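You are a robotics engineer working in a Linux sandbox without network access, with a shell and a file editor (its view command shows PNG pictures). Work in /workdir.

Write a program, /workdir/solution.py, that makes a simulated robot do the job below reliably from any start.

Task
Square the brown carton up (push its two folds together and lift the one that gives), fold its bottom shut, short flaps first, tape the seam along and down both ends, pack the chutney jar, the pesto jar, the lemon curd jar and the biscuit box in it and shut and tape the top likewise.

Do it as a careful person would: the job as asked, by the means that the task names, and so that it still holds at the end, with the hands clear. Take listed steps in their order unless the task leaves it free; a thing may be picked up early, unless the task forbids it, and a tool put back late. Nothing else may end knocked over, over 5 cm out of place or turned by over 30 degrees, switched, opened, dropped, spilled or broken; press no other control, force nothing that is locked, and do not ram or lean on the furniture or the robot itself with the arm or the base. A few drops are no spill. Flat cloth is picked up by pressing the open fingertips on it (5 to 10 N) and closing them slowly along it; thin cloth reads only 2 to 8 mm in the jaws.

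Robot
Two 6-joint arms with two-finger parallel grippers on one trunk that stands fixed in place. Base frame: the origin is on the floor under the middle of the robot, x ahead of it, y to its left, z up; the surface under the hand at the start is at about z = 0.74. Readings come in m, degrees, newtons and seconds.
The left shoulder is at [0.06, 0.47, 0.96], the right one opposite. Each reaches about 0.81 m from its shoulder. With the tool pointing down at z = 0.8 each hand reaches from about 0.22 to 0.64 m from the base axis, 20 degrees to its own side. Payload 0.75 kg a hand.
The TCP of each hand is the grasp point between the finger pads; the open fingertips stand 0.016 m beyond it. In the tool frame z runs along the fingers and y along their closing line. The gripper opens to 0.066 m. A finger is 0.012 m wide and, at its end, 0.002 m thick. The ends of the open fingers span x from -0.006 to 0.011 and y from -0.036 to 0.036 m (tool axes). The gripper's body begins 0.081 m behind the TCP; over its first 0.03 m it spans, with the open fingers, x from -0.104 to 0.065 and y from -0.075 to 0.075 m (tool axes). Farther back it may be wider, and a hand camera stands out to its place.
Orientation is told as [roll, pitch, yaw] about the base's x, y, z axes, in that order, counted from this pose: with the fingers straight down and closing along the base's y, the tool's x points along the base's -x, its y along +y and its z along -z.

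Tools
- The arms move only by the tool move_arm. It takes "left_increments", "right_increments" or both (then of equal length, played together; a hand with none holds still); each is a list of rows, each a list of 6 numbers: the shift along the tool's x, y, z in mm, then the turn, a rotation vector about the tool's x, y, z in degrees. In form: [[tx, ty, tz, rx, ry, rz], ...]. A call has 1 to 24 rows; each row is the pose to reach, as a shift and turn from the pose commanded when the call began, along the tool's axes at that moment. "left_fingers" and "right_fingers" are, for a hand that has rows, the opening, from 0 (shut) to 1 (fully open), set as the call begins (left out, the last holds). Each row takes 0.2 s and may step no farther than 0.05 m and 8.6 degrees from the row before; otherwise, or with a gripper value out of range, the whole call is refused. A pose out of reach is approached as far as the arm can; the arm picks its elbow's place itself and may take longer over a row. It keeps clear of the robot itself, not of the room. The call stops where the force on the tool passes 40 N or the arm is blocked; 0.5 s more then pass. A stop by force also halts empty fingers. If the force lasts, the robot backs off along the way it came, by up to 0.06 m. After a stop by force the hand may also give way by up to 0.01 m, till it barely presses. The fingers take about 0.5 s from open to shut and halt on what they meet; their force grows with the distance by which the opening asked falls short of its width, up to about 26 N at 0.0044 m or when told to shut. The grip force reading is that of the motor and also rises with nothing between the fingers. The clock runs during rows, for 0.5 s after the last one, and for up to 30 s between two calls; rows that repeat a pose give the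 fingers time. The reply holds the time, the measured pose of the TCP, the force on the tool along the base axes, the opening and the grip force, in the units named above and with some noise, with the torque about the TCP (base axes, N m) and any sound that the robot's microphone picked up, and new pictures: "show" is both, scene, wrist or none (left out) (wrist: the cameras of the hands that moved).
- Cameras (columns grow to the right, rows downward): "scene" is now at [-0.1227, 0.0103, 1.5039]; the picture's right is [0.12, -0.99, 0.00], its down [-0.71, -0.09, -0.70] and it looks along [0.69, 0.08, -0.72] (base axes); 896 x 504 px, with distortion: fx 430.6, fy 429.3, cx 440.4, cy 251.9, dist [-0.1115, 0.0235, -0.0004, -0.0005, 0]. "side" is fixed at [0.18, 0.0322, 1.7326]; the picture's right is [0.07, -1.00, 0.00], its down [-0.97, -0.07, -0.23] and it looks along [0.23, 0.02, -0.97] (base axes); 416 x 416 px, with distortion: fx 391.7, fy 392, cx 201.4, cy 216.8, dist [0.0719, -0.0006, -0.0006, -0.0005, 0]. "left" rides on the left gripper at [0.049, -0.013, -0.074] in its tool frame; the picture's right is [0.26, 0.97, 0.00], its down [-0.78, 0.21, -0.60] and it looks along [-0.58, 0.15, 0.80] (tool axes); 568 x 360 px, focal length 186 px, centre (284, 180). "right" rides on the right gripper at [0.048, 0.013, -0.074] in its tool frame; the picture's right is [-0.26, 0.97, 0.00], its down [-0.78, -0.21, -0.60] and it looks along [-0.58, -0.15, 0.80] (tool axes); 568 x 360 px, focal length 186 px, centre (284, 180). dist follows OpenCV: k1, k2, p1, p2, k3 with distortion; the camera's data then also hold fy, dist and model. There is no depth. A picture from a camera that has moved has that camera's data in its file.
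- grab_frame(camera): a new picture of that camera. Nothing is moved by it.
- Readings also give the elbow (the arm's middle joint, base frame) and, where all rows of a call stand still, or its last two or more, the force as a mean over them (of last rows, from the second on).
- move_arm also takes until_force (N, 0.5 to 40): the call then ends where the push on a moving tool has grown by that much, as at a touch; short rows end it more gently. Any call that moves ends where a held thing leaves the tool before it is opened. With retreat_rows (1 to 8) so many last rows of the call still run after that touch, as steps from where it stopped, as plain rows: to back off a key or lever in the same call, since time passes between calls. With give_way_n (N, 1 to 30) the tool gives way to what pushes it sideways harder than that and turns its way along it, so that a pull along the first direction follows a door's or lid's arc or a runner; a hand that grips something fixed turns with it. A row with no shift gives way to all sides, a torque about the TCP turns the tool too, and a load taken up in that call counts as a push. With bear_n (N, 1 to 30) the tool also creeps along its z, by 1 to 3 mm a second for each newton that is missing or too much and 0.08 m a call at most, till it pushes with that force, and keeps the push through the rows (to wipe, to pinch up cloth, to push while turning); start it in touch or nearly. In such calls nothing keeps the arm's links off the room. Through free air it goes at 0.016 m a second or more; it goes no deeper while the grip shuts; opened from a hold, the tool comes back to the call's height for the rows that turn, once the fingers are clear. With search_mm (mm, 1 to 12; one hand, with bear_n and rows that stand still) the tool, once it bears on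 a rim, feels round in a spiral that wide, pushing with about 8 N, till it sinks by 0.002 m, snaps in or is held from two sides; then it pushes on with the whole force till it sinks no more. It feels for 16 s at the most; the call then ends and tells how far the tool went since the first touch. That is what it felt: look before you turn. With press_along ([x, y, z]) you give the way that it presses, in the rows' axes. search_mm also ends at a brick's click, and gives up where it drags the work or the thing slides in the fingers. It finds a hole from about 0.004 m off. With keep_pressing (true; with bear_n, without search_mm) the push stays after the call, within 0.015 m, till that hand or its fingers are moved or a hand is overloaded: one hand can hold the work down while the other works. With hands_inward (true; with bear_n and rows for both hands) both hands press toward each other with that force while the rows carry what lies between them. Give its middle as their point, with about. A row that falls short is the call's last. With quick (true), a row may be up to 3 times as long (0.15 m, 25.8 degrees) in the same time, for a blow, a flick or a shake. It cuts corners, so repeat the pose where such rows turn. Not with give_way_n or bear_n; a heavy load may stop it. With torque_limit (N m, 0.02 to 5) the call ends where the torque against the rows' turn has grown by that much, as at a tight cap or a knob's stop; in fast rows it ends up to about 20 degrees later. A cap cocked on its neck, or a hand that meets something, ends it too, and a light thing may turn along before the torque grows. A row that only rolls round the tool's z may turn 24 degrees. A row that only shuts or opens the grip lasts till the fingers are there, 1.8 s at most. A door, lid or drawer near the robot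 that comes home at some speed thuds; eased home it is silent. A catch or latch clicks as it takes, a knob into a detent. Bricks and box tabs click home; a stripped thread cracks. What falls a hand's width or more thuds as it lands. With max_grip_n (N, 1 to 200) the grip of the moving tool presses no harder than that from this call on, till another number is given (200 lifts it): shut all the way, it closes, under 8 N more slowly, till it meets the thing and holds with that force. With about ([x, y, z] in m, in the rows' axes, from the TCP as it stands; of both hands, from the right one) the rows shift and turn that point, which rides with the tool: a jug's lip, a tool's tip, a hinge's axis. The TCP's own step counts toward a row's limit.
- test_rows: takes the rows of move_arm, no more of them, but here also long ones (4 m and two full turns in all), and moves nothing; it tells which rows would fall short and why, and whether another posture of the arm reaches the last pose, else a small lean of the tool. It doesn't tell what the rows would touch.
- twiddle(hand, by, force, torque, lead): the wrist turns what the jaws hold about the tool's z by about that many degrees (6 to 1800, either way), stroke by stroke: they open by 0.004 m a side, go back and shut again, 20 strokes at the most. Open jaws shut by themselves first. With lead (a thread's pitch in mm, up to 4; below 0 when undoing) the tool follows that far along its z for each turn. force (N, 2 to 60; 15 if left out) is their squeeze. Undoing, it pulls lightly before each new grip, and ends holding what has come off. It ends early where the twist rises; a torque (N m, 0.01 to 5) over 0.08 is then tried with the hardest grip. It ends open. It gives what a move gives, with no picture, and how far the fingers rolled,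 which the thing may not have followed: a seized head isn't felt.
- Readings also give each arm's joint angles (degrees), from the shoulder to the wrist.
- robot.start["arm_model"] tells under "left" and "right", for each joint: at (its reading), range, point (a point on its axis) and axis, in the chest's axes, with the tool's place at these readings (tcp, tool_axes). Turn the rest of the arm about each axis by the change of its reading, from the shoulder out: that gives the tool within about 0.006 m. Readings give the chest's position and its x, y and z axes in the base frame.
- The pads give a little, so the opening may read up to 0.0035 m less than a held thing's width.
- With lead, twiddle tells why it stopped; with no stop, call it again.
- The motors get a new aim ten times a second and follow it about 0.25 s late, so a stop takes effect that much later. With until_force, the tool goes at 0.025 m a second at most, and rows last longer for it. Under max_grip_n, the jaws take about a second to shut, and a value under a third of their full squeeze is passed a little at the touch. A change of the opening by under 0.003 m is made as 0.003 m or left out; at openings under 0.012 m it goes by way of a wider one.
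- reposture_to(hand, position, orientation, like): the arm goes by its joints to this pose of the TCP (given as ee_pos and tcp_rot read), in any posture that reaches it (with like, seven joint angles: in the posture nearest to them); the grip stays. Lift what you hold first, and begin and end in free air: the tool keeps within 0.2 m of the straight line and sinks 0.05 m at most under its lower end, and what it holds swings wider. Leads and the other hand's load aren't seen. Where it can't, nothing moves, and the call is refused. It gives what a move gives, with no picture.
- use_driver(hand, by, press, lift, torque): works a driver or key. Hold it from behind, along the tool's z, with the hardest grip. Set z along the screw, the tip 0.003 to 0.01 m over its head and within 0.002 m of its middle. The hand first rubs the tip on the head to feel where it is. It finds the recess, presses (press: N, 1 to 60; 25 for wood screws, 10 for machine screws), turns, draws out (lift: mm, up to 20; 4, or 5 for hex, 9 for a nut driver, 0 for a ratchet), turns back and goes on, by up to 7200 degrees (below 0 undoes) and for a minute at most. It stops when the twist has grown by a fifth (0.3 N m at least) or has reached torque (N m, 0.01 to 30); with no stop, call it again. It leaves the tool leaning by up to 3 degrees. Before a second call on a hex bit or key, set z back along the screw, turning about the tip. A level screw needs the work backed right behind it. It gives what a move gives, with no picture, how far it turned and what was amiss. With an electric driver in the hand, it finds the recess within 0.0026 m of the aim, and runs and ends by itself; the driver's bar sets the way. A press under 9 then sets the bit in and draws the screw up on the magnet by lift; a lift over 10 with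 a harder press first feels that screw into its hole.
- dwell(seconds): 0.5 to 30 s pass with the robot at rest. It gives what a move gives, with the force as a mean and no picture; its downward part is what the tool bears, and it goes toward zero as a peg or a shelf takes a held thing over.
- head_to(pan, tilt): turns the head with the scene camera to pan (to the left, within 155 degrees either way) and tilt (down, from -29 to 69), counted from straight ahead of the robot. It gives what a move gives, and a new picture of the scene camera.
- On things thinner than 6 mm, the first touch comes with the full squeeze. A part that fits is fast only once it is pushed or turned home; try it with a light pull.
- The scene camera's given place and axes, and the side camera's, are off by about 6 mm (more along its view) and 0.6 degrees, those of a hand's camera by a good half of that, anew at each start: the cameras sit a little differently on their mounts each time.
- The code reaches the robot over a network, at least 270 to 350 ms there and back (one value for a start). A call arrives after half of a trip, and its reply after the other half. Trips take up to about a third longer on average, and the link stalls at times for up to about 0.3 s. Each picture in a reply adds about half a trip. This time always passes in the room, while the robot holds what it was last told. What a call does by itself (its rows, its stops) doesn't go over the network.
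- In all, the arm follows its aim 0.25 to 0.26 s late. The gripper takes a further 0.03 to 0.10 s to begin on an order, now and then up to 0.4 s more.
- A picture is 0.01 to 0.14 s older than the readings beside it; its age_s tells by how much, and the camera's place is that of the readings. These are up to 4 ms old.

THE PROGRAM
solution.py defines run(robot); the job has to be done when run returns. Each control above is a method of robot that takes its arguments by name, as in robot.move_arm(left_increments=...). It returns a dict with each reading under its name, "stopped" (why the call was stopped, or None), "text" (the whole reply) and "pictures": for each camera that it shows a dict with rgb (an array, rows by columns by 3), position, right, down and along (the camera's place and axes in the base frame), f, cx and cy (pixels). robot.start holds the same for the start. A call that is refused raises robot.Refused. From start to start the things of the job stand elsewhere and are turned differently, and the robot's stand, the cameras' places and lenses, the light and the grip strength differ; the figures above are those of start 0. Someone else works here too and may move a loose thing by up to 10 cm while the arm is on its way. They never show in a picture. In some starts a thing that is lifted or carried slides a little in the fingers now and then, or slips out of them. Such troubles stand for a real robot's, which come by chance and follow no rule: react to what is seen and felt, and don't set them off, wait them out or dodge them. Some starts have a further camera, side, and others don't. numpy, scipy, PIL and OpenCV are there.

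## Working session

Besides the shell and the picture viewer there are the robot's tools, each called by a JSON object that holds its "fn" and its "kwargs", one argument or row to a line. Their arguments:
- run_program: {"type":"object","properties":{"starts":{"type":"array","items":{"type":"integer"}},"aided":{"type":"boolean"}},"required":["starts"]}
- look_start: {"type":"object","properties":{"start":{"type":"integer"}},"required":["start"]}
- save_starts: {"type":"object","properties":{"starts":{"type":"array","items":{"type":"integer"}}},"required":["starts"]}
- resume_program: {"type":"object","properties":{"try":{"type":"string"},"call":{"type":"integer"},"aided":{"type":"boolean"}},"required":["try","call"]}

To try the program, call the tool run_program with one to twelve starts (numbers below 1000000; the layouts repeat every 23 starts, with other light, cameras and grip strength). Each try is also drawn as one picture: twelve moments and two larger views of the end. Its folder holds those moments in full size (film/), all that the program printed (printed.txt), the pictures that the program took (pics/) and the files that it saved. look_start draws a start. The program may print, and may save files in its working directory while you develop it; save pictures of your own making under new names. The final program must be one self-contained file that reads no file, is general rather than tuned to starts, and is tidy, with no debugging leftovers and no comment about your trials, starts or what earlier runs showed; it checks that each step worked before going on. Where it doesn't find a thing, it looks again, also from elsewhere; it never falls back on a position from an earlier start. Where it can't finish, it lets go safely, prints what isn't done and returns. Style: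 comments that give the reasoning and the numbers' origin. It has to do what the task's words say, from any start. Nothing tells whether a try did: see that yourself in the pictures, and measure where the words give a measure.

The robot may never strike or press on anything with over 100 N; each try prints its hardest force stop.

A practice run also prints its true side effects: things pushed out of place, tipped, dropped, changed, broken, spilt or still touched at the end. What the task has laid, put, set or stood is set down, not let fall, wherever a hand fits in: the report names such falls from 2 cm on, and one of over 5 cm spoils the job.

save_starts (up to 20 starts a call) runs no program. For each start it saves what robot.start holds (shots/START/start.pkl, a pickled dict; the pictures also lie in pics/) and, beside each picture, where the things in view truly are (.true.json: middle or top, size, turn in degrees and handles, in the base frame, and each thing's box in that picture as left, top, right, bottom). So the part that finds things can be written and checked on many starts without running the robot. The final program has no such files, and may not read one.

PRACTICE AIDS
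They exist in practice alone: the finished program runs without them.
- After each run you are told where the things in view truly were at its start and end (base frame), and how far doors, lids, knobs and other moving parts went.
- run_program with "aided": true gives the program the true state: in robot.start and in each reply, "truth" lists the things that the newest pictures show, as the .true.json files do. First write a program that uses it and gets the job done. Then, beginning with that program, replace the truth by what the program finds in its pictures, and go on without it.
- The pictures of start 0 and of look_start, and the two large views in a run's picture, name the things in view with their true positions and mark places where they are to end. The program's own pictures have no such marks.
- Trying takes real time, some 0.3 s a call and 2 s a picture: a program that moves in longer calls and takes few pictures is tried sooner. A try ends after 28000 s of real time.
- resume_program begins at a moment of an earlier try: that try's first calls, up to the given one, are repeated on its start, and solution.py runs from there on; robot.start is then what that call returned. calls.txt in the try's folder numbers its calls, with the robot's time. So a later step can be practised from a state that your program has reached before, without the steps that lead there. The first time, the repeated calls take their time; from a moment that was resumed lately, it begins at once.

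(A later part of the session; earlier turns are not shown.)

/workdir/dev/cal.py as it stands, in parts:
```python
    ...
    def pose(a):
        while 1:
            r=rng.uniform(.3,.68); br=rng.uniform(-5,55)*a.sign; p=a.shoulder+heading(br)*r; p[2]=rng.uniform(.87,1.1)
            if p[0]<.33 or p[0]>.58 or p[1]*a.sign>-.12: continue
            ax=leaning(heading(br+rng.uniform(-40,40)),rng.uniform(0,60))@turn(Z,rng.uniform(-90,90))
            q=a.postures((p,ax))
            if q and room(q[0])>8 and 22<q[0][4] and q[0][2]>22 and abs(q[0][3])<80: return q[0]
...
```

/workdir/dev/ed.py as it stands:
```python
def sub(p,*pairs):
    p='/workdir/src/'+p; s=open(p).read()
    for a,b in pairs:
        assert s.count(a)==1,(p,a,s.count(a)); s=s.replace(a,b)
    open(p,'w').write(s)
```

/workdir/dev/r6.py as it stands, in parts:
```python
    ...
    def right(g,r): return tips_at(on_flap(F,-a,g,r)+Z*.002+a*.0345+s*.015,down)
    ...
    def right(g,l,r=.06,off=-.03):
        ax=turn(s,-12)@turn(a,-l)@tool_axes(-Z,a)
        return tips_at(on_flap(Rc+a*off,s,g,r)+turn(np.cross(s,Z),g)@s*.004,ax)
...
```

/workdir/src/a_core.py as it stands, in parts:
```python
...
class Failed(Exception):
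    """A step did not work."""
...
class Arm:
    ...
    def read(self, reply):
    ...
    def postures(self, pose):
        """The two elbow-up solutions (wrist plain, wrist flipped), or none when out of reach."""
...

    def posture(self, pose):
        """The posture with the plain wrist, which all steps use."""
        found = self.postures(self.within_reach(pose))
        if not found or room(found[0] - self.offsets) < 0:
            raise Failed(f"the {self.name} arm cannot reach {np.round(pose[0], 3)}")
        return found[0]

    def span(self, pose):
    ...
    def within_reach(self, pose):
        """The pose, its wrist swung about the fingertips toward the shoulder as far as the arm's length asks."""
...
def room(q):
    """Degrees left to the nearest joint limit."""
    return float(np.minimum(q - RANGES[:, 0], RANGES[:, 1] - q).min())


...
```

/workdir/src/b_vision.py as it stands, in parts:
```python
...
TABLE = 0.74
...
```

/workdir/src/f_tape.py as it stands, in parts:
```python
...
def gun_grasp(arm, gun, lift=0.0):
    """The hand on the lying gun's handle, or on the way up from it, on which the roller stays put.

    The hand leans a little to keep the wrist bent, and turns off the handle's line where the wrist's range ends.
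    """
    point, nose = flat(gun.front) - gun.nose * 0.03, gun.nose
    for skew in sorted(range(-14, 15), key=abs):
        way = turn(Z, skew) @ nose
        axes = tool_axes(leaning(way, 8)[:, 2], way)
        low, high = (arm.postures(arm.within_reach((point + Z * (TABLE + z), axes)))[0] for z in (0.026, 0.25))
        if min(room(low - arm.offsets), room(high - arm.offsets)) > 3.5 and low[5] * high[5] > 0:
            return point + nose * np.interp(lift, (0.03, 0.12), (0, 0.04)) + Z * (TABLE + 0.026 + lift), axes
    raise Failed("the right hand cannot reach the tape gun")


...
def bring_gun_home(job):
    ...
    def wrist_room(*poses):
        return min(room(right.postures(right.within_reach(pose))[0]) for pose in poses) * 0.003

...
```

```bash
cd /workdir && cat src/e_flaps.py && sed -n 1,60p src/c_room.py
```

```text
# ----------------------------------------------------------------------------
# Folding the upper flaps.  They spring back to half their angle, and the empty carton slides at 0.5 N, so a
# hand always holds what is folded and takes up the other one's push.
# ----------------------------------------------------------------------------
def squared(carton):
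    """The standing carton, exactly level and square."""
    along = unit(flat(carton.along))
    return carton.but(axes=np.column_stack([along, np.cross(Z, along), Z]), corner=90.0)


def on_flap(carton, side, angle, radius, clear=0.0):
    """The point `clear` off the outer face of a flap that is bent by `angle`, `radius` from its crease."""
    crease, outward = carton.crease(side)
    return crease + turn(np.cross(outward, Z), angle) @ (Z * radius + outward * clear)


def against(carton, side, angle):
    """The direction that folds this flap further."""
    return on_flap(carton, side, angle, 0, -1) - carton.crease(side)[0]


def nip(carton, side, angle, back, tilt, offset):
    """The hand that pinches a flap, leaning by `tilt` in its plane toward `back`, where its camera is."""
    flap = on_flap(carton, side, angle, 1) - carton.crease(side)[0]
    s, c = np.sin(np.radians(tilt)), np.cos(np.radians(tilt))
    return tips_at(on_flap(carton, side, angle, 0.034) + back * offset, tool_axes(-flap * c - back * s, back * c - flap * s))


def backed(pose, by):
    return pose[0] - pose[1][:, 2] * by, pose[1]


def check_unmoved(job, doubt):
    """With the hands poised over it, see that nobody has moved the carton while they were on their way."""
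    before = job.carton
    if np.linalg.norm(job.locate(doubt).crease(NEAR)[0] - before.crease(NEAR)[0]) > 0.008:
        raise Failed("the carton has been moved")


def take_flaps(job, holds):
    """Pinch flaps with {arm: function that gives its pose on a carton}.  Returns the carton as last seen."""
    body = job.body
    for _ in range(3):
        for arm, hold in holds.items():
            body.travel({arm: backed(hold(job.carton), 0.07)}, fingers={arm: 0.8})
        carton = job.locate(STANDING)
        body.place({arm: backed(hold(carton), 0.05) for arm, hold in holds.items()})
        body.move({arm: hold(carton) for arm, hold in holds.items()}, step=0.015)
        body.grip(dict.fromkeys(holds, 0))
        if all(map(holds_card, holds)):
            return carton
        leave_flaps(body, *holds)
    raise Failed("the hands do not get hold of the flaps")


def leave_flaps(body, *arms):
    body.grip(dict.fromkeys(arms, 0.7))
    body.move({arm: backed(arm.goal, 0.06) for arm in arms})


def loosen_short_flaps(job):
    """Bend each stiff short flap in a pinch: a push would shear the open tube."""
    body, right = job.body, job.body.right
    for side in (FAR, NEAR):
        def hold(carton, angle=None):
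            back = np.cross(Z, carton.wall(NEAR)[1])
            return nip(carton, side, carton.upper[side] if angle is None else angle, back, 15, -0.015)

        if job.carton.upper[side] < 30:
            carton = take_flaps(job, {right: hold})
            body.move({right: [hold(carton, angle) for angle in (10, 20, 31, 42, 33, 25)]}, step=0.01, swing=4)
            leave_flaps(body, right)
            job.carton.upper[side] = 18
    job.locate(STANDING)


def on_short_flaps(body, carton, angle, reach):
    """Each hand's pose and its way to push: the left one's shut tips, which lead, on the near flap, and one of
    the right one's open fingers on the far flap, in the end `reach` from its crease.
    """
    lead = np.clip(1.2 * angle, angle, 92)
    near = on_flap(carton, NEAR, lead, np.interp(lead, (-42, -15, 30), (0.07, 0.06, 0.05)), 0.005)
    far = on_flap(carton, FAR, angle, np.interp(angle, (-42, -15, 45, 60), (0.066, 0.058, 0.058, reach)))
    poses = {body.left: tips_at(near, leaning(-carton.along, np.interp(lead, (-25, 30, 60, 90), (65, 40, 40, 50)))),
             body.right: tips_at(far + carton.axes @ vec(0.0345, 0.018, 0.002), tool_axes(-Z, carton.side))}
    return poses, {body.left: against(carton, NEAR, lead), body.right: against(carton, FAR, angle)}


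def push_short_flaps(body, carton, angle, reach):
    """Push both short flaps from `angle` on.  Tells whether they lie level.

    In a tube that is not quite square their corners wedge against the long flaps.  That would square the
    tube, did the push not pin it to the table: so wherever the push passes some 15 N, the hands let up.
    """
    jams = 0
    while jams < 4:
        poses, ways = on_short_flaps(body, carton, angle, reach)
        body.move(poses, push={arm: way * 4 for arm, way in ways.items()}, step=0.01)
        if any(arm.lag @ way > 0.013 for arm, way in ways.items()):
            body.move({arm: (arm.pose[0] - way * 0.002, arm.goal[1]) for arm, way in ways.items()},
                      push=dict.fromkeys(ways, 0 * Z), step=0.015)
            angle, jams = min(angle + 3, 88), jams + 1
        elif angle < 88:
            angle = min(angle + (18 if angle < 30 else 10), 88)
        else:
            return True
    return False


def fold_short_flaps(job):
    """Push the short flaps in against each other, which squares the tube, and leave the right hand holding both.

    Their edges end up 50 mm apart, and its open fingers span 70: it has to be within 5 mm of the middle,
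    and 10 mm or more right of the seam, to leave the left flap room.
    """
    body = job.body
    left, right = body.arms
    carton, reach = squared(job.locate(STANDING)), 0.066
    angle = min(*carton.upper[:2], 45) - 14
    poses = on_short_flaps(body, carton, angle, reach)[0]
    for arm in (right, left):
        body.travel({arm: (poses[arm][0] + Z * 0.05, poses[arm][1])}, fingers={arm: arm is right})
    check_unmoved(job, STANDING)
    for tolerance in (0.004, 0.004, 0.005, 0.006, 0.006):
        body.place(on_short_flaps(body, carton, angle, reach)[0], step=0.015)
        if push_short_flaps(body, carton, angle + 18, reach):
            carton = squared(job.locate(HELD, guess=carton.but(upper=(100, 90, *carton.upper[2:]))))
            miss = (carton.mouth - right.tips) @ carton.along
            if max(abs(miss), 0.014 + (carton.mouth - right.tips) @ carton.side) < tolerance:
                break
            way_back, sprung, reach = (72, 56, 40), (52, 48), np.clip(reach + miss / 2, 0.06, 0.07)
        else:
            way_back, sprung = (56, 35, 14), (30, 35)
        # The fingers do not slide on the flaps but drag the carton, so they have to let go to be set anew.
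        stages = [on_short_flaps(body, carton, stage, reach)[0] for stage in way_back]
        body.move({arm: [poses[arm] for poses in stages] for arm in body.arms}, push=dict.fromkeys(body.arms, 0 * Z), step=0.012)
        carton, angle = squared(job.locate(HELD, guess=carton.but(upper=(*sprung, *carton.upper[2:])))), way_back[-1]
    else:
        raise Failed("the short flaps do not come to rest under the right hand")
    a = carton.along
    body.move({left: [left.shifted(Z * 0.03 + a * 0.02), left.shifted(Z * 0.11 + a * 0.08)]}, push={left: 0 * Z})
    body.move({right: right.shifted(-Z * 0.003)}, push={right: -Z * 5})
    body.move({left: left.shifted(Y * 0.12 + Z * 0.04)})
    body.travel({left: PARKED})
    job.carton.upper[:2] = 90


def push_flap(job, arm, side, hand, stages):
    """Fold a long flap through stages of angle and force.  The fingertips' lag tells when it jams."""
    for angle, force in stages:
        way = against(job.carton, side, angle)
        job.body.move({arm: hand(angle)}, push={arm: way * force}, step=0.01)
        if arm.lag @ way > 0.022:
            raise Failed("a long flap jams")
        job.carton.upper[side] = np.clip(angle, job.carton.upper[side], 90)


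def check_shut(job, arm):
    """Fingertips that press on shut flaps are 7 mm over the short flaps' creases, and up to 8 more as they lean."""
    if not 0 < arm.tips[2] - job.carton.mouth[2] < 0.019:
        raise Failed("a long flap does not lie flat")


def fold_left_flap(job):
    """Half shut, the left flap keeps the short ones down, and the right hand can leave from under it.

    That has to wait till the flap all but meets its fingers: on a steeper one the push would slide the carton away.
    """
    body = job.body
    left, right = body.arms
    carton = squared(job.locate(HELD))
    a, s = carton.along, carton.side

    def hand(angle):
        lean = np.clip(142 - angle, 50, 78)  # low, to pass under the right hand; turned, to reach farther
        return tips_at(on_flap(carton, LEFT, angle, np.interp(angle, (-48, -20), (0.07, 0.063)), 0.004),
                       tool_axes(leaning(turn(Z, 16) @ s, lean)[:, 2], a))

    first = min(carton.upper[LEFT], -8) - 22
    point, axes = hand(first)
    body.travel({left: (point + Z * 0.05 - s * 0.03, axes)}, fingers={left: 0})
    body.place({left: hand(first)})
    last = np.interp((right.tips - carton.mouth) @ s, (0.005, 0.016), (52, 64))
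    push_flap(job, left, LEFT, hand, ((-20, 3), (-5, 3), (5, 3), (15, 3), (25, 3), (35, 3), (45, 4), (last - 6, 4), (last, 4)))
    if (job.locate(HELD).centre - carton.centre) @ s > 0.012:
        raise Failed("the left flap jams, and the carton slides")
    # Pressed harder sideways than down, the carton would shoot away as the right hand lets go.
    body.move({left: left.shifted(-s * np.clip(left.lag @ (s + Z) - 0.002, 0, 0.008))})
    body.move({right: right.shifted(Z * 0.1 + s * 0.02)}, push={right: 0 * Z})
    push_flap(job, left, LEFT, hand, ((75, 4), (90, 4), (97, 6)))  # from 10 N on, shut fingertips pierce the card
    check_shut(job, left)


def fold_right_flap(job):
    body, right = job.body, job.body.right
    body.move({right: right.shifted(job.carton.side * 0.08 + Z * 0.02)}, fingers={right: 0})
    carton = squared(job.locate(HELD))
    a, s = carton.along, carton.side

    def hand(angle):
        axes = turn(s, -12) @ turn(a, -np.interp(angle, (-45, -15, 12), (55, 48, 30))) @ tool_axes(-Z, a)
        return tips_at(on_flap(carton, RIGHT, angle, np.interp(angle, (-45, -15), (0.07, 0.06)), 0.004) - a * 0.03, axes)

    first = min(carton.upper[RIGHT], 0) - 16
    point, axes = hand(first)
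    body.travel({right: (point + Z * 0.05, axes)})
    body.place({right: hand(first)}, step=0.015)
    # A crease that has never been bent takes 7 N at about 16 degrees.
    stages = (-15, 3), (3, 4), (12, 7), (20, 7), (30, 5), (45, 4), (60, 4), (75, 4), (90, 4), (94, 6)
    push_flap(job, right, RIGHT, hand, [stage for stage in stages if stage[0] > first + 5])
    check_shut(job, right)


def is_shut(carton):
    """Left alone, long flaps that no tape holds spring up to 55 degrees at the most."""
    return carton.upper[2:].min() > 75


def hold_seam(job):
    """The left hand lets its flap spring up and comes down on it again, open, astride the seam's near end."""
    body = job.body
    left, right = body.arms
    carton = squared(job.locate(HELD))
    a, s = carton.along, carton.side

    def hand(angle, radius, roll=12):
        axes = turn(a, roll) @ leaning(-a, 35)  # rolled, so that the left finger comes down first
        return tips_at(on_flap(carton, LEFT, angle, radius, 0.005) + a * 0.062 + axes[:, 1] * np.sign(axes[:, 1] @ s) * 0.034, axes)

    if left.push.any():
        body.move({left: [left.shifted(Z * 0.03 - s * 0.005), left.shifted(Z * 0.07 - s * 0.04)]}, push={left: 0 * Z}, step=0.012)
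        body.move({left: left.shifted(Z * 0.03 + a * 0.04)}, fingers={left: 1})
    point, axes = hand(25, 0.055)
    body.travel({left: (point + Z * 0.03, axes)}, fingers={left: 1})
    body.place({left: hand(28, 0.055)}, step=0.015)
    body.move({left: [hand(50, 0.052), hand(70, 0.048), hand(88, 0.044)]}, push={left: -Z * 3}, step=0.01)
    body.move({left: hand(96, 0.042, 0)}, push={left: -Z * 9}, step=0.01)
    if right.push.any():
        body.move({right: right.shifted(Z * 0.1 + s * 0.05)}, push={right: 0 * Z})
        body.move({right: right.shifted(Z * 0.05 + s * 0.05)}, fingers={right: 1})
    check_shut(job, left)
    if not is_shut(job.locate(HELD, guess=job.carton.but(upper=90))):
        raise Failed("the long flaps do not lie flat")


def fold_flaps(job):
    """Shut the upper end.  Long flaps that have been folded before keep the short ones down by themselves."""
    if job.carton.upper[2:].max() < 44:
        if job.carton.lower.min() < 45:
            loosen_short_flaps(job)
        fold_short_flaps(job)
    if not is_shut(job.carton):
        fold_left_flap(job)
        fold_right_flap(job)
    hold_seam(job)


# ----------------------------------------------------------------------------
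# What must not be touched, and the state of the job.
# ----------------------------------------------------------------------------
PARKED = vec(40, -9, 96, 0, 93, 5)  # either arm's joints with the hand high on its own side
ASIDE = vec(0, -9, 96, 0, 93, 0)  # the same, out of the scene camera's way
GUN_SIDE = vec(0.48, -0.47, 0)  # the table before the right shoulder


def block(x, y, z):
    return np.array(list(itertools.product(*(np.linspace(a, b, int((b - a) / 0.025) + 2) for a, b in (x, y, z)))))


# The gripper in the tool's frame: rail, depth camera, hand camera, wrist, and the open fingers' backs.
GRIPPER = np.vstack([block((-0.023, 0.023), (-0.075, 0.075), (-0.111, -0.081)),
                     block((-0.104, -0.04), (-0.022, 0.022), (-0.13, -0.085)),
                     block((0.037, 0.065), (-0.026, 0.026), (-0.088, -0.06)),
                     block((-0.035, 0.035), (-0.035, 0.035), (-0.24, -0.111))])
FINGERS = np.array([(x * width, y * back, z) for z, width, back in ((0.014, 0.006, 0.036), (-0.01, 0.011, 0.047),
                                                                    (-0.03, 0.015, 0.056), (-0.055, 0.02, 0.065))
                    for x in (-1, 1) for y in (-1, 1)])


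def posts(points, radius, top):
    """Obstacles are upright cylinders: x, y, radius and height of the top."""
    return np.array([(*point[:2], radius, top) for point in points]).reshape(-1, 4)


NOTHING = posts([], 0, 0)


def gun_posts(front, nose, side):
    """The lying tape gun, from its handle's front end: handle, roll, and the arm that bears the roller."""
    left = np.cross(Z, nose) * side
    return np.vstack([posts(np.linspace(front, front - nose * 0.125, 7), 0.015, TABLE + 0.045),
                      posts([front + nose * 0.058 + left * 0.03], 0.053, TABLE + 0.06),
                      posts(np.linspace(front, front + nose * 0.155 - left * 0.03, 7), 0.02, TABLE + 0.06)])


def midline(points, half, count):
    middle = points.mean(0)
    way = np.linalg.svd(points - middle)[2][0]
    return np.linspace(middle - way * half, middle + way * half, count)


def distance(points, obstacles):
    """From the nearest of the points to the nearest obstacle."""
    beside = np.linalg.norm(points[:, None, :2] - obstacles[:, :2], axis=2) - obstacles[:, 2]
    return np.maximum(beside, points[:, 2:] - obstacles[:, 3]).min(initial=1)


def leeway(arm, pose, obstacles, carton=None):
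    """How far (m) the hand at this pose is from trouble; below 0 it is in it.

    A degree to a joint's limit or to a nearly straight wrist counts as 3 mm.  The robot's own platform ends
    at x = 0.2 and z = 0.82, and the robot refuses to bring a wrist within 0.12 m of its shoulder's axis.
    """
    found = arm.postures(pose)
    if not found or arm.span(pose) > REACH:
```

```bash
cd /workdir && cat src/d_square.py
```

```text
# ----------------------------------------------------------------------------
# Squaring the carton.  It comes flat with its bottom flaps toward the robot.  `origin` is on the table under
# the middle of its lower long wall, and `across` runs from its left fold to its right one.
# ----------------------------------------------------------------------------
def flat_frame(carton):
    return flat(carton.wall(LEFT)[0]) + Z * TABLE, unit(flat(carton.along))


def footprint(origin, across, spare=0.0):
    up = np.cross(Z, across) * (HEIGHT / 2 + FLAP)
    start, end = origin - across * LENGTH / 2, origin + across * (LENGTH / 2 + WIDTH + spare)
    return rim(np.array([start - up, start + up, end + up, end - up]))


def corner_at(point, toward, tilt):
    """The shut, leaning hand with the upper corner of its 12 mm wide fingertips at `point`."""
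    axes = leaning(toward, tilt)
    return tips_at(point + axes[:, 0] * 0.006, axes)


def beside_folds(body, origin, across, gap, height):
    """The push only buckles the carton where it acts on the creases themselves, 3.5 and 9 mm above the table.

    A fingertip that stands on the table meets them with its upper corner when it leans by 15 and by 42 degrees.
    """
    return {body.left: corner_at(origin - across * (LENGTH / 2 + gap) + Z * (height + 0.003), across, 15),
            body.right: corner_at(origin + across * (LENGTH / 2 + WIDTH + gap) + Z * (height + 0.008), -across, 42)}


def in_fold(crease, across, angle):
    """The right hand with its fingertip's corner in the notch of the fold, which turns half as fast as the
    wall that rises from `crease`; and the way from there to the other fold.
    """
    wall = turn(np.cross(across, Z), angle) @ across * WIDTH
    return corner_at(crease + wall, -across, np.interp(angle, (20, 50, 90), (42, 25, 3))), -unit(across * LENGTH + wall)


def opening(stop, crease, across):
    """Left pose, right pose, way to push and the tube, stage by stage; the left fingertips begin at `stop`.

    The creases spring back by 50 degrees, so the tube is opened to 80 to stay open at 30.  The rising left
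    wall would meet the left hand's camera: that hand leans away, a little sideways to keep its wrist bent.
    Meanwhile the tube is handed to the right, so that it does not lean over the tray, and turned to where
    the right wrist stays bent when it takes the flap.  It trails the fingertips by some 15 mm.
    """
    for angle, aside, lean, share in ((46, 0.01, 15, 0), (50, 0.04, 22, 0.5), (62, 0.06, 33, 1), (82, 0.07, 42, 1),
                                      (62, 0.06, 33, 1), (48, 0.05, 22, 1), (32, 0.04, 15, 1)):
        swing = turn(Z, (-72 - bearing(across)) * share)
        way, tips = swing @ across, stop + across * aside
        axes = tool_axes(way * np.tan(np.radians(lean)) + np.cross(way, Z) * (lean - 15) / 90 - Z, -way)
        there = tips + swing @ (crease - stop)
        yield tips_at(tips, axes), *in_fold(there, way, angle), lying(there - way * (LENGTH / 2 + 0.015), way, 28)


def roof_grasp(carton, back, lift, dip):
    """The right hand at the lying tube's upper bottom flap, its fingers `dip` degrees below level.

    Dipped like the forearm, by about 50 degrees, they swerve to the right to keep the wrist bent.
    """
    across = unit(flat(carton.along))
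    up = np.cross(Z, across)
    point = carton.crease(RIGHT)[0] + across * 0.02 - up * (0.05 + back) + Z * lift
    return point, turn(Z, np.interp(dip, (30, 50), (0, -22))) @ tool_axes(turn(across, -dip) @ up, across)


# There is no room behind the flap for a straight way in: the lower finger swings under its edge.
ROOF_WAY = (0.035, 0.03, 50), (0.018, 0.005, 40), (0, 0, 28)


def squaring_place(job):
    """Where, between tray and tape gun, the hands have the most room for squaring the carton."""
    body, obstacles = job.body, job.obstacles()

    def margins(origin, across):
        outline = footprint(origin, across)
        yield min(distance(outline, obstacles), 0.64 - outline[:, 0].max(), origin[0] - across[0] * 0.12 - job.edge)
        for arm, pose in beside_folds(body, origin, across, 0.018, 0).items():
            yield leeway(arm, pose, obstacles)
        stages = list(opening(origin - across * LENGTH / 2, origin + across * LENGTH / 2, across))
        for stage in ROOF_WAY[-2:]:
            yield leeway(body.right, roof_grasp(stages[-1][3], *stage), obstacles)
        for pose, *_ in stages[3::3]:
            yield leeway(body.left, pose, obstacles) + 0.005

    best = -1, None
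    for x, y, yaw in itertools.product(np.arange(0.35, 0.47, 0.015), np.arange(-0.2, 0.04, 0.015), range(-105, -44, 5)):
        place, cost, merit = (vec(x, y, TABLE), heading(yaw)), 0.05 * np.hypot(x - 0.39, y + 0.1) + 0.0001 * abs(yaw + 70), 1
        for margin in margins(*place):
            merit = min(merit, min(margin, 0.03) - cost)
            if merit < best[0]:
                break
        else:
            best = merit, place
    return best[1]


def pads(spots, origin, across, height=0.0):
    """The open hands on {arm: (across, up)} of the flat carton.  Fingertips only grip within 15 degrees of upright."""
    poses = {}
    for arm, (right, up) in spots.items():
        spot = origin + across * right + np.cross(Z, across) * up + Z * height
        poses[arm] = tips_at(spot, leaning(unit(flat(spot - arm.shoulder)), 12 if arm.name == "left" else 4))
    return poses


def plan_drag(job, start, goal):
    """Where the hands press on the flat carton, and the way they slide it by, between the tray and the tape gun."""
    body, obstacles = job.body, job.obstacles()
    farthest = max(0.64, footprint(*start)[:, 0].max()) + 0.01
    choices = [{body.left: (-0.055, up), body.right: (0.19, 0)} for up in (0, -0.04, -0.08, 0.04, 0.08)]

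    def clearance(frame):
        outline = footprint(*frame)
        return min(distance(outline, obstacles), farthest - outline[:, 0].max(), 0.02)

    def reach(spots, frame):
        return min(leeway(arm, pose, obstacles) for arm, pose in pads(spots, *frame, 0.02).items())

    def route(bulge, late):
        """Poses about the carton's middle, with a bulge in the way and the turn made early or late."""
        ends = [origin + across * WIDTH / 2 for origin, across in (start, goal)]
        for share in np.linspace(0, 1, 9):
            across = heading(bearing(start[1]) + wrap(bearing(goal[1]) - bearing(start[1])) * share ** late)
            yield ends[0] + (ends[1] - ends[0]) * share + bulge * np.sin(share * np.pi) - across * WIDTH / 2, across

    ways = [list(route(vec(x, y, 0), late)) for x in (0, -0.03) for y in (0, 0.03, -0.03) for late in (1, 0.4, 2.5)]
    for way, spots in itertools.product(sorted(ways, key=lambda way: -sum(map(clearance, way))), choices):
        if all(reach(spots, frame) > 0.005 for frame in way):
            return spots, way
    # One hand cannot turn the carton; it only brings it to where the other one reaches.
    frames = [(start[0] + vec(x, y, 0), start[1]) for x in np.arange(0.02, -0.15, -0.02) for y in np.arange(-0.02, 0.2, 0.02)]
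    end = max(frames, key=lambda frame: min(clearance(frame), frame[0][0] - job.edge - 0.04,
                                            max(reach(spots, frame) for spots in choices[::2]))
              - 0.02 * np.linalg.norm(frame[0] - goal[0]))
    return {body.right: (WIDTH / 2, 0)}, [start, end]


def drag_flat(job, goal, tolerance):
    """Slide the flat carton under the fingertips till no point of it is farther from its goal than `tolerance`."""
    body = job.body
    for _ in range(8):
        start = flat_frame(job.locate(FLAT))
        if np.linalg.norm(footprint(*start) - footprint(*goal), axis=1).max() < tolerance:
            return
        hands, way = plan_drag(job, start, goal)
        body.travel(pads(hands, *start, 0.11), fingers=dict.fromkeys(hands, 1))
        body.place(pads(hands, *start, 0.035))
        if np.linalg.norm(flat_frame(job.locate(FLAT))[0] - start[0]) < 0.015:  # still where it was
            body.move(pads(hands, *start, 0.026))
            body.feel(dict.fromkeys(hands, -Z), 0.04, lag=0.0025, step=0.003)
            heights = {arm: arm.goal[0][2] - pose[0][2] for arm, pose in pads(hands, *start).items()}
            body.move({arm: [pads(hands, *frame, heights[arm])[arm] for frame in way[1:]] for arm in hands}, step=0.012, swing=3)
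            for _ in range(2):  # the soft arms trail by a centimetre and more
                body.move({arm: arm.shifted(flat(pose[0] - arm.pose[0])) for arm, pose in pads(hands, *way[-1]).items()}, step=0.012)
            body.move({arm: (arm.pose[0] + Z * 0.01, arm.goal[1]) for arm in hands})
            job.carton = lying(*way[-1])
        body.move({arm: arm.shifted(Z * 0.1) for arm in hands})
        body.travel(dict.fromkeys(hands, PARKED))
        tolerance += 0.002
    raise Failed("the flat carton does not follow the hands")


def pop_open(job, attempt):
    """Push the two folds together and lift the right one till the tube pops open, then open it wide.

    Each attempt pushes harder, and every other one a millimetre higher on the fold.  A tube that has once
    popped stays ajar.
    """
    body = job.body
    left, right = body.arms
    origin, across = flat_frame(job.carton)
    ajar = job.carton.corner if job.carton.corner > 7 else None

    def hands(height):
        poses = beside_folds(body, origin, across, 0.014, height)
        if ajar:
            poses[right] = in_fold(origin + across * (LENGTH / 2 + 0.014) + Z * (height - 0.004), across, ajar)[0]
        return poses

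    body.travel(hands(0.12), fingers={left: 0, right: 0})
    body.place(hands(0.03))
    if np.linalg.norm(flat_frame(job.locate(LYING))[0] - origin) > 0.006:
        return
    body.place(hands(0.01))
    body.feel({left: -Z} if ajar else {left: -Z, right: -Z}, 0.03, lag=0.003, step=0.003)
    body.move({left: (flat(left.goal[0]) + Z * (left.pose[0][2] - 0.004), left.goal[1]),
               right: (flat(right.goal[0]) + Z * (right.pose[0][2] + attempt % 2 * 0.001), right.goal[1])})
    if not body.feel({right: -across}, 0.11, lag=0.006 if ajar else 0.014, step=0.007):  # the left arm yields by 3 cm
        return
    right.goal = right.pose[0], right.goal[1]
    crease = right.tips - right.goal[1][:, 0] * 0.006 - turn(np.cross(across, Z), ajar or 2) @ across * WIDTH
    # It buckles at 15 to 20 N.  At 44 degrees the fold of a carton that is still flat lies 23 mm outside the arc.
    most = 0.056 * STIFFNESS[0] / np.linalg.norm(flat(right.tips - right.shoulder)) ** 2  # 60 mm of lag count as blocked
    for angle, force in ((2, 6), (6, 12), (10, 18), (14, 21), (21, 12), (32, 7), (44, 6))[5 if ajar else 0:]:
        pose, way = in_fold(crease, across, angle)
        body.move({right: pose}, push={right: way * min(force * (1 + attempt / 20), most)}, step=0.01, rest=1)
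        if abs(right.lag @ across) > 0.012:
            body.move({right: in_fold(crease + across * 0.012, across, ajar or 2)[0]}, push={right: 0 * Z}, step=0.01)
            return
    job.carton = job.carton.changed(changes(corner=12))
    # Pushed along the table, the left fingertips would dig in.
    body.move({left: (left.pose[0] + Z * 0.005, left.goal[1])})
    for stop, pose, way, job.carton in opening(left.goal[0] + left.goal[1][:, 2] * TIP, crease, across):
        body.move({left: stop, right: pose}, push={right: way * 6}, step=0.012, swing=4)
    body.move({}, push={right: 0 * Z})


def open_tube(job):
    """From the flat carton to a tube that lies open by about 30 degrees."""
    body = job.body
    left, right = body.arms
    place = squaring_place(job)
    for attempt in range(6):
        if job.locate(LYING).corner > 23:
            return
        if job.carton.corner < 7:
            body.travel({right: PARKED})
            job.carton = lying(*flat_frame(job.carton))
            drag_flat(job, place, 0.014)
        with contextlib.suppress(Stopped):
            pop_open(job, attempt)
        across = flat_frame(job.carton)[1]
        body.move({right: [right.shifted(across * 0.015), right.shifted(across * 0.015 + Z * 0.1)],
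                   left: [left.shifted(Z * 0.03 - across * 0.015), left.shifted(Z * 0.15 - across * 0.03)]},
                  push={right: 0 * Z})
        body.travel({left: PARKED})
    raise Failed("the carton does not pop open")


def holds_card(arm):
    """A 3.5 mm board reads 2 to 4 mm in the jaws."""
    return 0.0013 < arm.gap < 0.007


def pinch(crease, outward, angle, back):
    """The hand that holds a flap by its free edge, `angle` degrees inward from upright."""
    flap = turn(np.cross(outward, Z), angle) @ Z
    return crease + flap * 0.05, tool_axes(-flap, back)


def long_flaps(body, place, yaw, corner, spreads=(0, 0)):
    """Both hands' poses on the long flaps of a tube that hangs 2 cm above `place`.

    They hold toward opposite corners, so that bringing them together squares the tube.
    """
    centre, along = place + Z * (FLAP + HEIGHT + 0.02), heading(yaw)
    side, half = np.cross(Z, along), heading(yaw + corner) * WIDTH / 2
    return {body.left: pinch(centre - half - along * 0.04, -side, -spreads[0], along),
            body.right: pinch(centre + half + along * 0.02, side, -spreads[1], along)}


def push_ahead(job):
    """Push the lying tube on, by its upper flap's edge, till the hand fits between it and the robot's platform."""
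    body, right, tube = job.body, job.body.right, job.carton
    for ahead in np.arange(0, 0.1, 0.004):
        if leeway(right, roof_grasp(tube.but(centre=tube.centre + X * ahead), *ROOF_WAY[-1]), NOTHING) > 0.006:
            break
    if ahead:
        across = unit(flat(tube.along))
        back = np.cross(across, Z)
        # The two fingers straddle the tube's centre of gravity, which is 66 mm left of the flap's middle.
        point, axes = tips_at(tube.crease(RIGHT)[0] + back * (FLAP + 0.02) - across * 0.055 - Z * 0.012, tool_axes(-Z, back))
        body.travel({right: (point + Z * 0.06, axes)}, fingers={right: 0.8})
        body.place({right: (point, axes)}, step=0.015)
        body.move({right: (point + X * (ahead + 0.022), axes)}, step=0.008)
        body.move({right: [right.shifted(back * 0.01), right.shifted(back * 0.01 + Z * 0.08)]}, step=0.015)
        job.carton = tube.but(centre=tube.centre + X * ahead)


def lift_tube(job, place):
    """Take the lying tube by its upper bottom flap and let it hang bottom up."""
    body, right = job.body, job.body.right
    push_ahead(job)
    for _ in range(3):
        body.move({right: roof_grasp(job.carton, 0.03, 0.11, 75)}, fingers={right: 0.65})
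        tube = job.locate(LYING)
        way = [roof_grasp(tube, *stage) for stage in ROOF_WAY]
        body.place({right: way[0]}, step=0.02, swing=4)
        body.place({right: way[1:]}, step=0.012, swing=4)
        body.grip({right: 0})
        if holds_card(right):
            break
        body.grip({right: 0.65})
        body.move({right: way[1::-1]}, step=0.012, swing=4)
    else:
        raise Failed("the right hand does not get hold of the tube's flap")
    job.aloft = right,
    # Turning about the level long edge keeps the tube's weight from shearing it.
    hung = long_flaps(body, place + vec(-0.035, -0.05, 0), -112, tube.corner)[right]
    body.place({right: [roof_grasp(tube, -0.01, 0.07, 32), roof_grasp(tube, -0.02, 0.135, 50),
                        roof_grasp(tube, -0.02, 0.18, 90), hung]}, step=0.015, swing=4)
    job.locate(HANGING, guess=tube.carried(roof_grasp(tube, 0, 0, 0), right.pose))


def lift_standing_tube(job, place):
    """Take a tube that already stands, but askew, by its right flap."""
    body, right = job.body, job.body.right
    tube = take_flaps(job, {right: lambda carton: nip(carton, RIGHT, carton.upper[RIGHT], carton.along, 0, 0.02)})
    job.aloft, start = (right,), right.pose
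    hung = long_flaps(body, place + vec(-0.02, -0.02, 0), np.interp(tube.corner, (30, 90), (-115, -155)), tube.corner)[right]
    body.place({right: [right.shifted(Z * 0.02), hung]}, step=0.012, swing=4)
    job.locate(HANGING, guess=tube.carried(start, right.pose))


def bend_square(job, place):
    """The left hand takes the other long flap, both bend the hanging tube square, and the right sets it down."""
    body = job.body
    left, right = body.arms
    for _ in range(3):
        along = unit(flat(job.carton.along))
        point, axes = pinch(job.carton.crease(LEFT)[0] - along * 0.04, np.cross(along, Z), 0, along)
        # Wider open, the inner finger would land on the short flap next to this one.
        body.travel({left: (point + Z * 0.06 + Y * 0.02, axes)}, fingers={left: 0.42})
        body.place({left: (point + Z * 0.045, axes)})
        body.move({left: (point, axes)}, step=0.015)
        body.grip({left: 0})
        if holds_card(left) and left.lag[2] > -0.008:
            break
        body.grip({left: 0.42})
        body.move({left: left.shifted(Z * 0.07)})
        job.locate(HANGING, left)
    else:
        raise Failed("the left hand does not get hold of the tube's flap")
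    # The creases spring back by about 47 degrees: bent to their limit of 135 they leave the tube square.
    # A crease is stiff till it has once been bent by 20 degrees.  The left flap is loosened here, for a
    # push to fold it later; the right one stays stiff, for the short flaps to square the tube against.
    for x, y, yaw, corner, spreads in (
            (-0.025, -0.03, -135, 60, (5, 5)), (-0.015, 0, -160, 90, (20, 5)), (-0.015, 0.01, -178, 112, (40, 5)),
            (-0.015, 0.01, -180, 118, (68, 5)), (-0.015, 0.01, -177, 148, (52, 5)), (-0.015, 0.01, -175, 122, (30, 5)),
            (-0.025, 0.02, -172, 104, (-8, 6))):
        if corner > min(job.carton.corner, 89):
            body.move(long_flaps(body, place + vec(x, y, 0), yaw, corner, spreads), step=0.01, swing=4)
    body.grip({left: 0.7})
    body.move({left: left.shifted(Z * 0.05 + Y * 0.03)})
    body.travel({left: PARKED})


def set_down(job, place):
    """The right hand, which holds the right long flap, stands the tube on `place`."""
    body, right = job.body, job.body.right
    over = long_flaps(body, place, bearing(TAPING), 90)[right]
    body.place({right: over}, step=0.01, swing=4)
    stood = standing(place, TAPING).but(upper=np.maximum(job.carton.upper, 0))
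    tube = job.locate(HANGING, guess=stood.changed(changes(height=0.02)))
    body.move({right: right.shifted(flat(place - tube.centre) - Z * 0.008)}, step=0.01)
    body.feel({right: -Z}, 0.025, lag=0.002, step=0.003)
    job.aloft = ()
    body.grip({right: 0.7})
    body.move({right: right.shifted(Z * 0.06)})
    job.locate(STANDING, guess=stood.but(corner=tube.corner))


def sight_flat(job, view):
    """Seek the flat carton all over the table."""
    carton, shares = job.eyes.fit(view.search(lying(vec(0.46, -0.08, 0), -Y), 120, 60), FLAT, [view])
    job.carton = carton if shares[0] > 0.6 else None
    return job.carton


def get_ready(job):
    """Find the things, bring the flat carton between the hands and calibrate on it."""
    body = job.body
    for arm in body.arms:
        body.reposture(arm, ASIDE)
    body.call("head_to", pan=-5, tilt=52)  # the head then stays, so that its camera's calibration holds
    job.survey()
    job.seek("carton", lambda view: sight_flat(job, view), body.right, vec(0.45, -0.15, 0))
    drag_flat(job, squaring_place(job), 0.04)
    calibrate(job)
    job.survey()


def bottom_up(job):
    """The carton as it is to stand while its bottom is shut."""
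    return standing(job.free_place(0.365, -0.09, TAPING, 0.08, 0.03), TAPING)


def astray(carton, goal):
    return max(np.linalg.norm(flat(carton.crease(end)[0] - goal.crease(end)[0])) for end in (NEAR, FAR))


def square_up(job):
    """Make a square tube of the carton and stand it bottom up."""
    place = flat(bottom_up(job).centre) + Z * TABLE
    bending = vec(0.345, place[1] + 0.01, TABLE)
    if job.carton.up[2] < 0.5:
        open_tube(job)
        lift_tube(job, bending)
    else:
        lift_standing_tube(job, bending)
    if job.carton.upper[FAR] < 30:  # folded short flaps would be in the way
        bend_square(job, bending)
    set_down(job, place)
    if abs(job.carton.corner - 90) > 15:
        raise Failed("the tube does not stay square")
```

```bash
cd /workdir && python3 - <<'E'
exec(open('/workdir/dev/ed.py').read())
sub('a_core.py',('''    def posture(self, pose):
        """The posture with the plain wrist, which all steps use."""
        found = self.postures(self.within_reach(pose))
        if not found or room(found[0] - self.offsets) < 0:
            raise Failed(f"the {self.name} arm cannot reach {np.round(pose[0], 3)}")
        return found[0]
''','''    def plain(self, pose):
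        """The posture with the plain wrist, which all steps use; out of reach, one beyond all ranges."""
        return (self.postures(self.within_reach(pose)) or [np.full(6, 360.0)])[0]

    def posture(self, pose):
        q = self.plain(pose)
        if room(q - self.offsets) < 0:
            raise Failed(f"the {self.name} arm cannot reach {np.round(pose[0], 3)}")
        return q
'''))
sub('f_tape.py',('''(arm.postures(arm.within_reach((point + Z * (TABLE + z), axes)))[0] for z in (0.026, 0.25))''','''(arm.plain((point + Z * (TABLE + z), axes)) for z in (0.026, 0.25))'''),
('''room(right.postures(right.within_reach(pose))[0])''','''room(right.plain(pose))'''))
E
grep -n "postures(" src/*.py; ls runs 2>/dev/null | tail -5; ls; cat L TR; W=200 ./L 127_start122 '\*\*|== ' | head -60
```

```text
src/a_core.py:145:    def postures(self, pose):
src/a_core.py:164:        return (self.postures(self.within_reach(pose)) or [np.full(6, 360.0)])[0]
src/a_core.py:186:        found = [q + wrap(p - q) for p in self.postures(pose)]
src/c_room.py:59:    found = arm.postures(pose)
129_start52
130_start10
130_start16
130_start5
130_start62
L
TR
TS
TT
TU
__pycache__
dev
mk.sh
old
pics
runs
shots
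solution.py
src
start0
v
#!/bin/bash
# L [run-prefix] [grep pattern]
r=${1:-$(ls /workdir/runs | sort | tail -1 | cut -c1-3)}
for d in /workdir/runs/$r*/; do echo "---- $(basename $d)"; grep -E -- "${2:-.}" $d/log.txt | tail -${N:-200} | cut -c1-${W:-190}; done; date +%H:%M
#!/bin/bash
# TR run from to : trace lines joined with their truth
awk -v a=$2 -v b=$3 '/^[0-9]/{on=($1>=a&&$1<=b); if(on) printf "\n%s",$0; next} on{sub(/^ +/," "); printf "%s",$0} END{print ""}' /workdir/runs/$1/trace.txt | sed -E "s/ q5 [-0-9]+//g; s/ g(0\.[0-9]|6[56]\.[0-9])//g; ${SED:-}" | cut -c1-${W:-230}
---- 127_start122
== get_ready call 0 t 0
== square_up call 87 t 166
== lift_tube call 147 t 258
== fold_flaps call 190 t 332
== fold_short_flaps call 213 t 371
== fold_left_flap call 233 t 402
== take_gun call 277 t 466
== lay_tape call 294 t 509
** 329 While shutting and taping the bottom: stopped in row 3 (right hand): the force on the tool passed its limit at 40 N. seal:1908 lay_tape:1826 roll:1807 move:294 send:320
== let_go call 329 t 552
== let_go' call 330 t 554
== let_go'' call 331 t 556
== let_go''' call 332 t 557
== let_go'''' call 333 t 558
== let_go''''' call 334 t 560
== fold_flaps' call 351 t 604
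== fold_left_flap' call 351 t 604
== take_gun' call 395 t 669
== lay_tape' call 410 t 700
** 433 While shutting and taping the bottom: stopped in row 2 (right hand): the force on the tool passed its limit at 40 N. seal:1908 lay_tape:1826 roll:1807 move:294 send:320
== let_go'''''' call 433 t 733
== let_go''''''' call 434 t 735
== let_go'''''''' call 435 t 736
== let_go''''''''' call 436 t 738
== let_go'''''''''' call 437 t 740
== let_go''''''''''' call 438 t 741
== fold_flaps'' call 455 t 785
== fold_left_flap'' call 455 t 785
== take_gun'' call 499 t 850
== lay_tape'' call 514 t 881
** 541 While shutting and taping the bottom: stopped in row 3 (right hand): the force on the tool passed its limit at 40 N. seal:1908 lay_tape:1826 roll:1807 move:294 send:320
== let_go'''''''''''' call 541 t 918
== let_go''''''''''''' call 542 t 920
== let_go'''''''''''''' call 543 t 921
== let_go''''''''''''''' call 544 t 923
== fold_flaps''' call 561 t 966
== fold_left_flap''' call 561 t 966
== take_gun''' call 605 t 1032
== lay_tape''' call 620 t 1062
** 633 While shutting and taping the bottom: stopped in row 1 (right hand): the force on the tool passed its limit at 40 N. seal:1908 lay_tape:1824 roll:1807 move:294 send:320
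== let_go'''''''''''''''' call 633 t 1086
== let_go''''''''''''''''' call 634 t 1088
== let_go'''''''''''''''''' call 635 t 1090
== let_go''''''''''''''''''' call 636 t 1091
== let_go'''''''''''''''''''' call 637 t 1093
== let_go''''''''''''''''''''' call 638 t 1094
== fold_flaps'''' call 641 t 1096
== fold_left_flap'''' call 641 t 1096
** 657 While shutting and taping the bottom: the left flap jams, and the carton slides. seal:1908 fold_flaps:1669 fold_left_flap:1602
== let_go'''''''''''''''''''''' call 657 t 1120
== let_go''''''''''''''''''''''' call 658 t 1122
== fold_flaps''''' call 675 t 1168
== fold_left_flap''''' call 675 t 1168
== take_gun'''' call 719 t 1233
== lay_tape'''' call 734 t 1264
== check_tape call 838 t 1434
== turn_over call 843 t 1444
== spread_flaps call 865 t 1493
== pack call 897 t 1557
```

```bash
cd /workdir && W=330 ./TR 127_start122 250 278
```

```text
250 fold_left_flap:1606 l(405 -78 947) lag(-4 -2 -12) F(0 3 3)
251 fold_left_flap:1606 l(402 -83 921) lag(-2 -0 -2) F(-8 7 5)
252 fold_left_flap:1606 l(402 -83 919) lag(-2 0 -8) F(-8 9 11)
253 fold_right_flap:1612 r(332 -186 1030) lag(-4 -0 2) F(6 7 2)
255 fold_right_flap:1622 r(360 -201 1019) lag(-0 -1 2) F(7 2 2)
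256 fold_right_flap:1623 r(362 -201 970) lag(-1 -1 1) F(2 -0 3)
257 fold_right_flap:1623 r(358 -202 970) lag(2 -0 1) F(5 4 -0)
258 fold_right_flap:1626 r(372 -183 975) lag(1 -0 -0) F(-7 -6 -1)
259 fold_right_flap:1626 r(377 -175 974) lag(1 -0 -1) F(-8 -7 -2)
260 fold_right_flap:1626 r(381 -168 973) lag(1 0 -1) F(-7 -8 2)
261 fold_right_flap:1626 r(388 -162 968) lag(-1 2 -0) F(-7 -8 1)
262 fold_right_flap:1626 r(395 -153 957) lag(-1 4 3) F(-8 -9 1)
263 fold_right_flap:1626 r(403 -149 945) lag(-3 8 2) F(-9 -12 4)
264 fold_right_flap:1626 r(408 -146 932) lag(-5 11 2) F(-6 -9 3)
265 fold_right_flap:1626 r(409 -141 915) lag(-4 9 3) F(1 -4 7)
266 fold_right_flap:1626 r(410 -141 915) lag(-4 9 -1) F(-1 -7 15)
268 hold_seam:1647 l(417 -44 980) lag(-2 -2 1) F(10 -10 -0)
269 hold_seam:1648 l(380 -28 1012) lag(-2 -2 -0) F(10 -8 1)
270 hold_seam:1650 l(368 -14 1002) lag(1 -1 1) F(6 -10 0)
271 hold_seam:1651 l(369 -16 971) lag(-1 -1 1) F(1 -0 3)
272 hold_seam:1651 l(368 -16 969) lag(0 -1 3) F(3 -5 2)
273 hold_seam:1652 l(358 -36 930) lag(2 -1 -2) F(1 -2 11)
274 hold_seam:1653 l(357 -38 922) lag(3 1 -7) F(-5 9 15)
275 hold_seam:1655 r(387 -180 1013) lag(-1 2 1) F(0 1 -3)
276 hold_seam:1656 r(365 -225 1064) lag(1 1 0) F(0 1 -3)
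278 take_gun:1712 r(370 -470 1067) lag(1 0 -2) F(-2 0 -4)
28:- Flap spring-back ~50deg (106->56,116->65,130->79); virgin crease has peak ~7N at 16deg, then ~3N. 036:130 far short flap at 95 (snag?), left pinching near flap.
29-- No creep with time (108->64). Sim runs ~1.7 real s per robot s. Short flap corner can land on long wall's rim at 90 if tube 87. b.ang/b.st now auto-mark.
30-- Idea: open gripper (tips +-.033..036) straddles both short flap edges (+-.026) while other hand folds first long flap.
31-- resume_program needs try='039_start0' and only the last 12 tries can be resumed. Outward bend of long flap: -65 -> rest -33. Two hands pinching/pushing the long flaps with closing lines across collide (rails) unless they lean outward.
--
```

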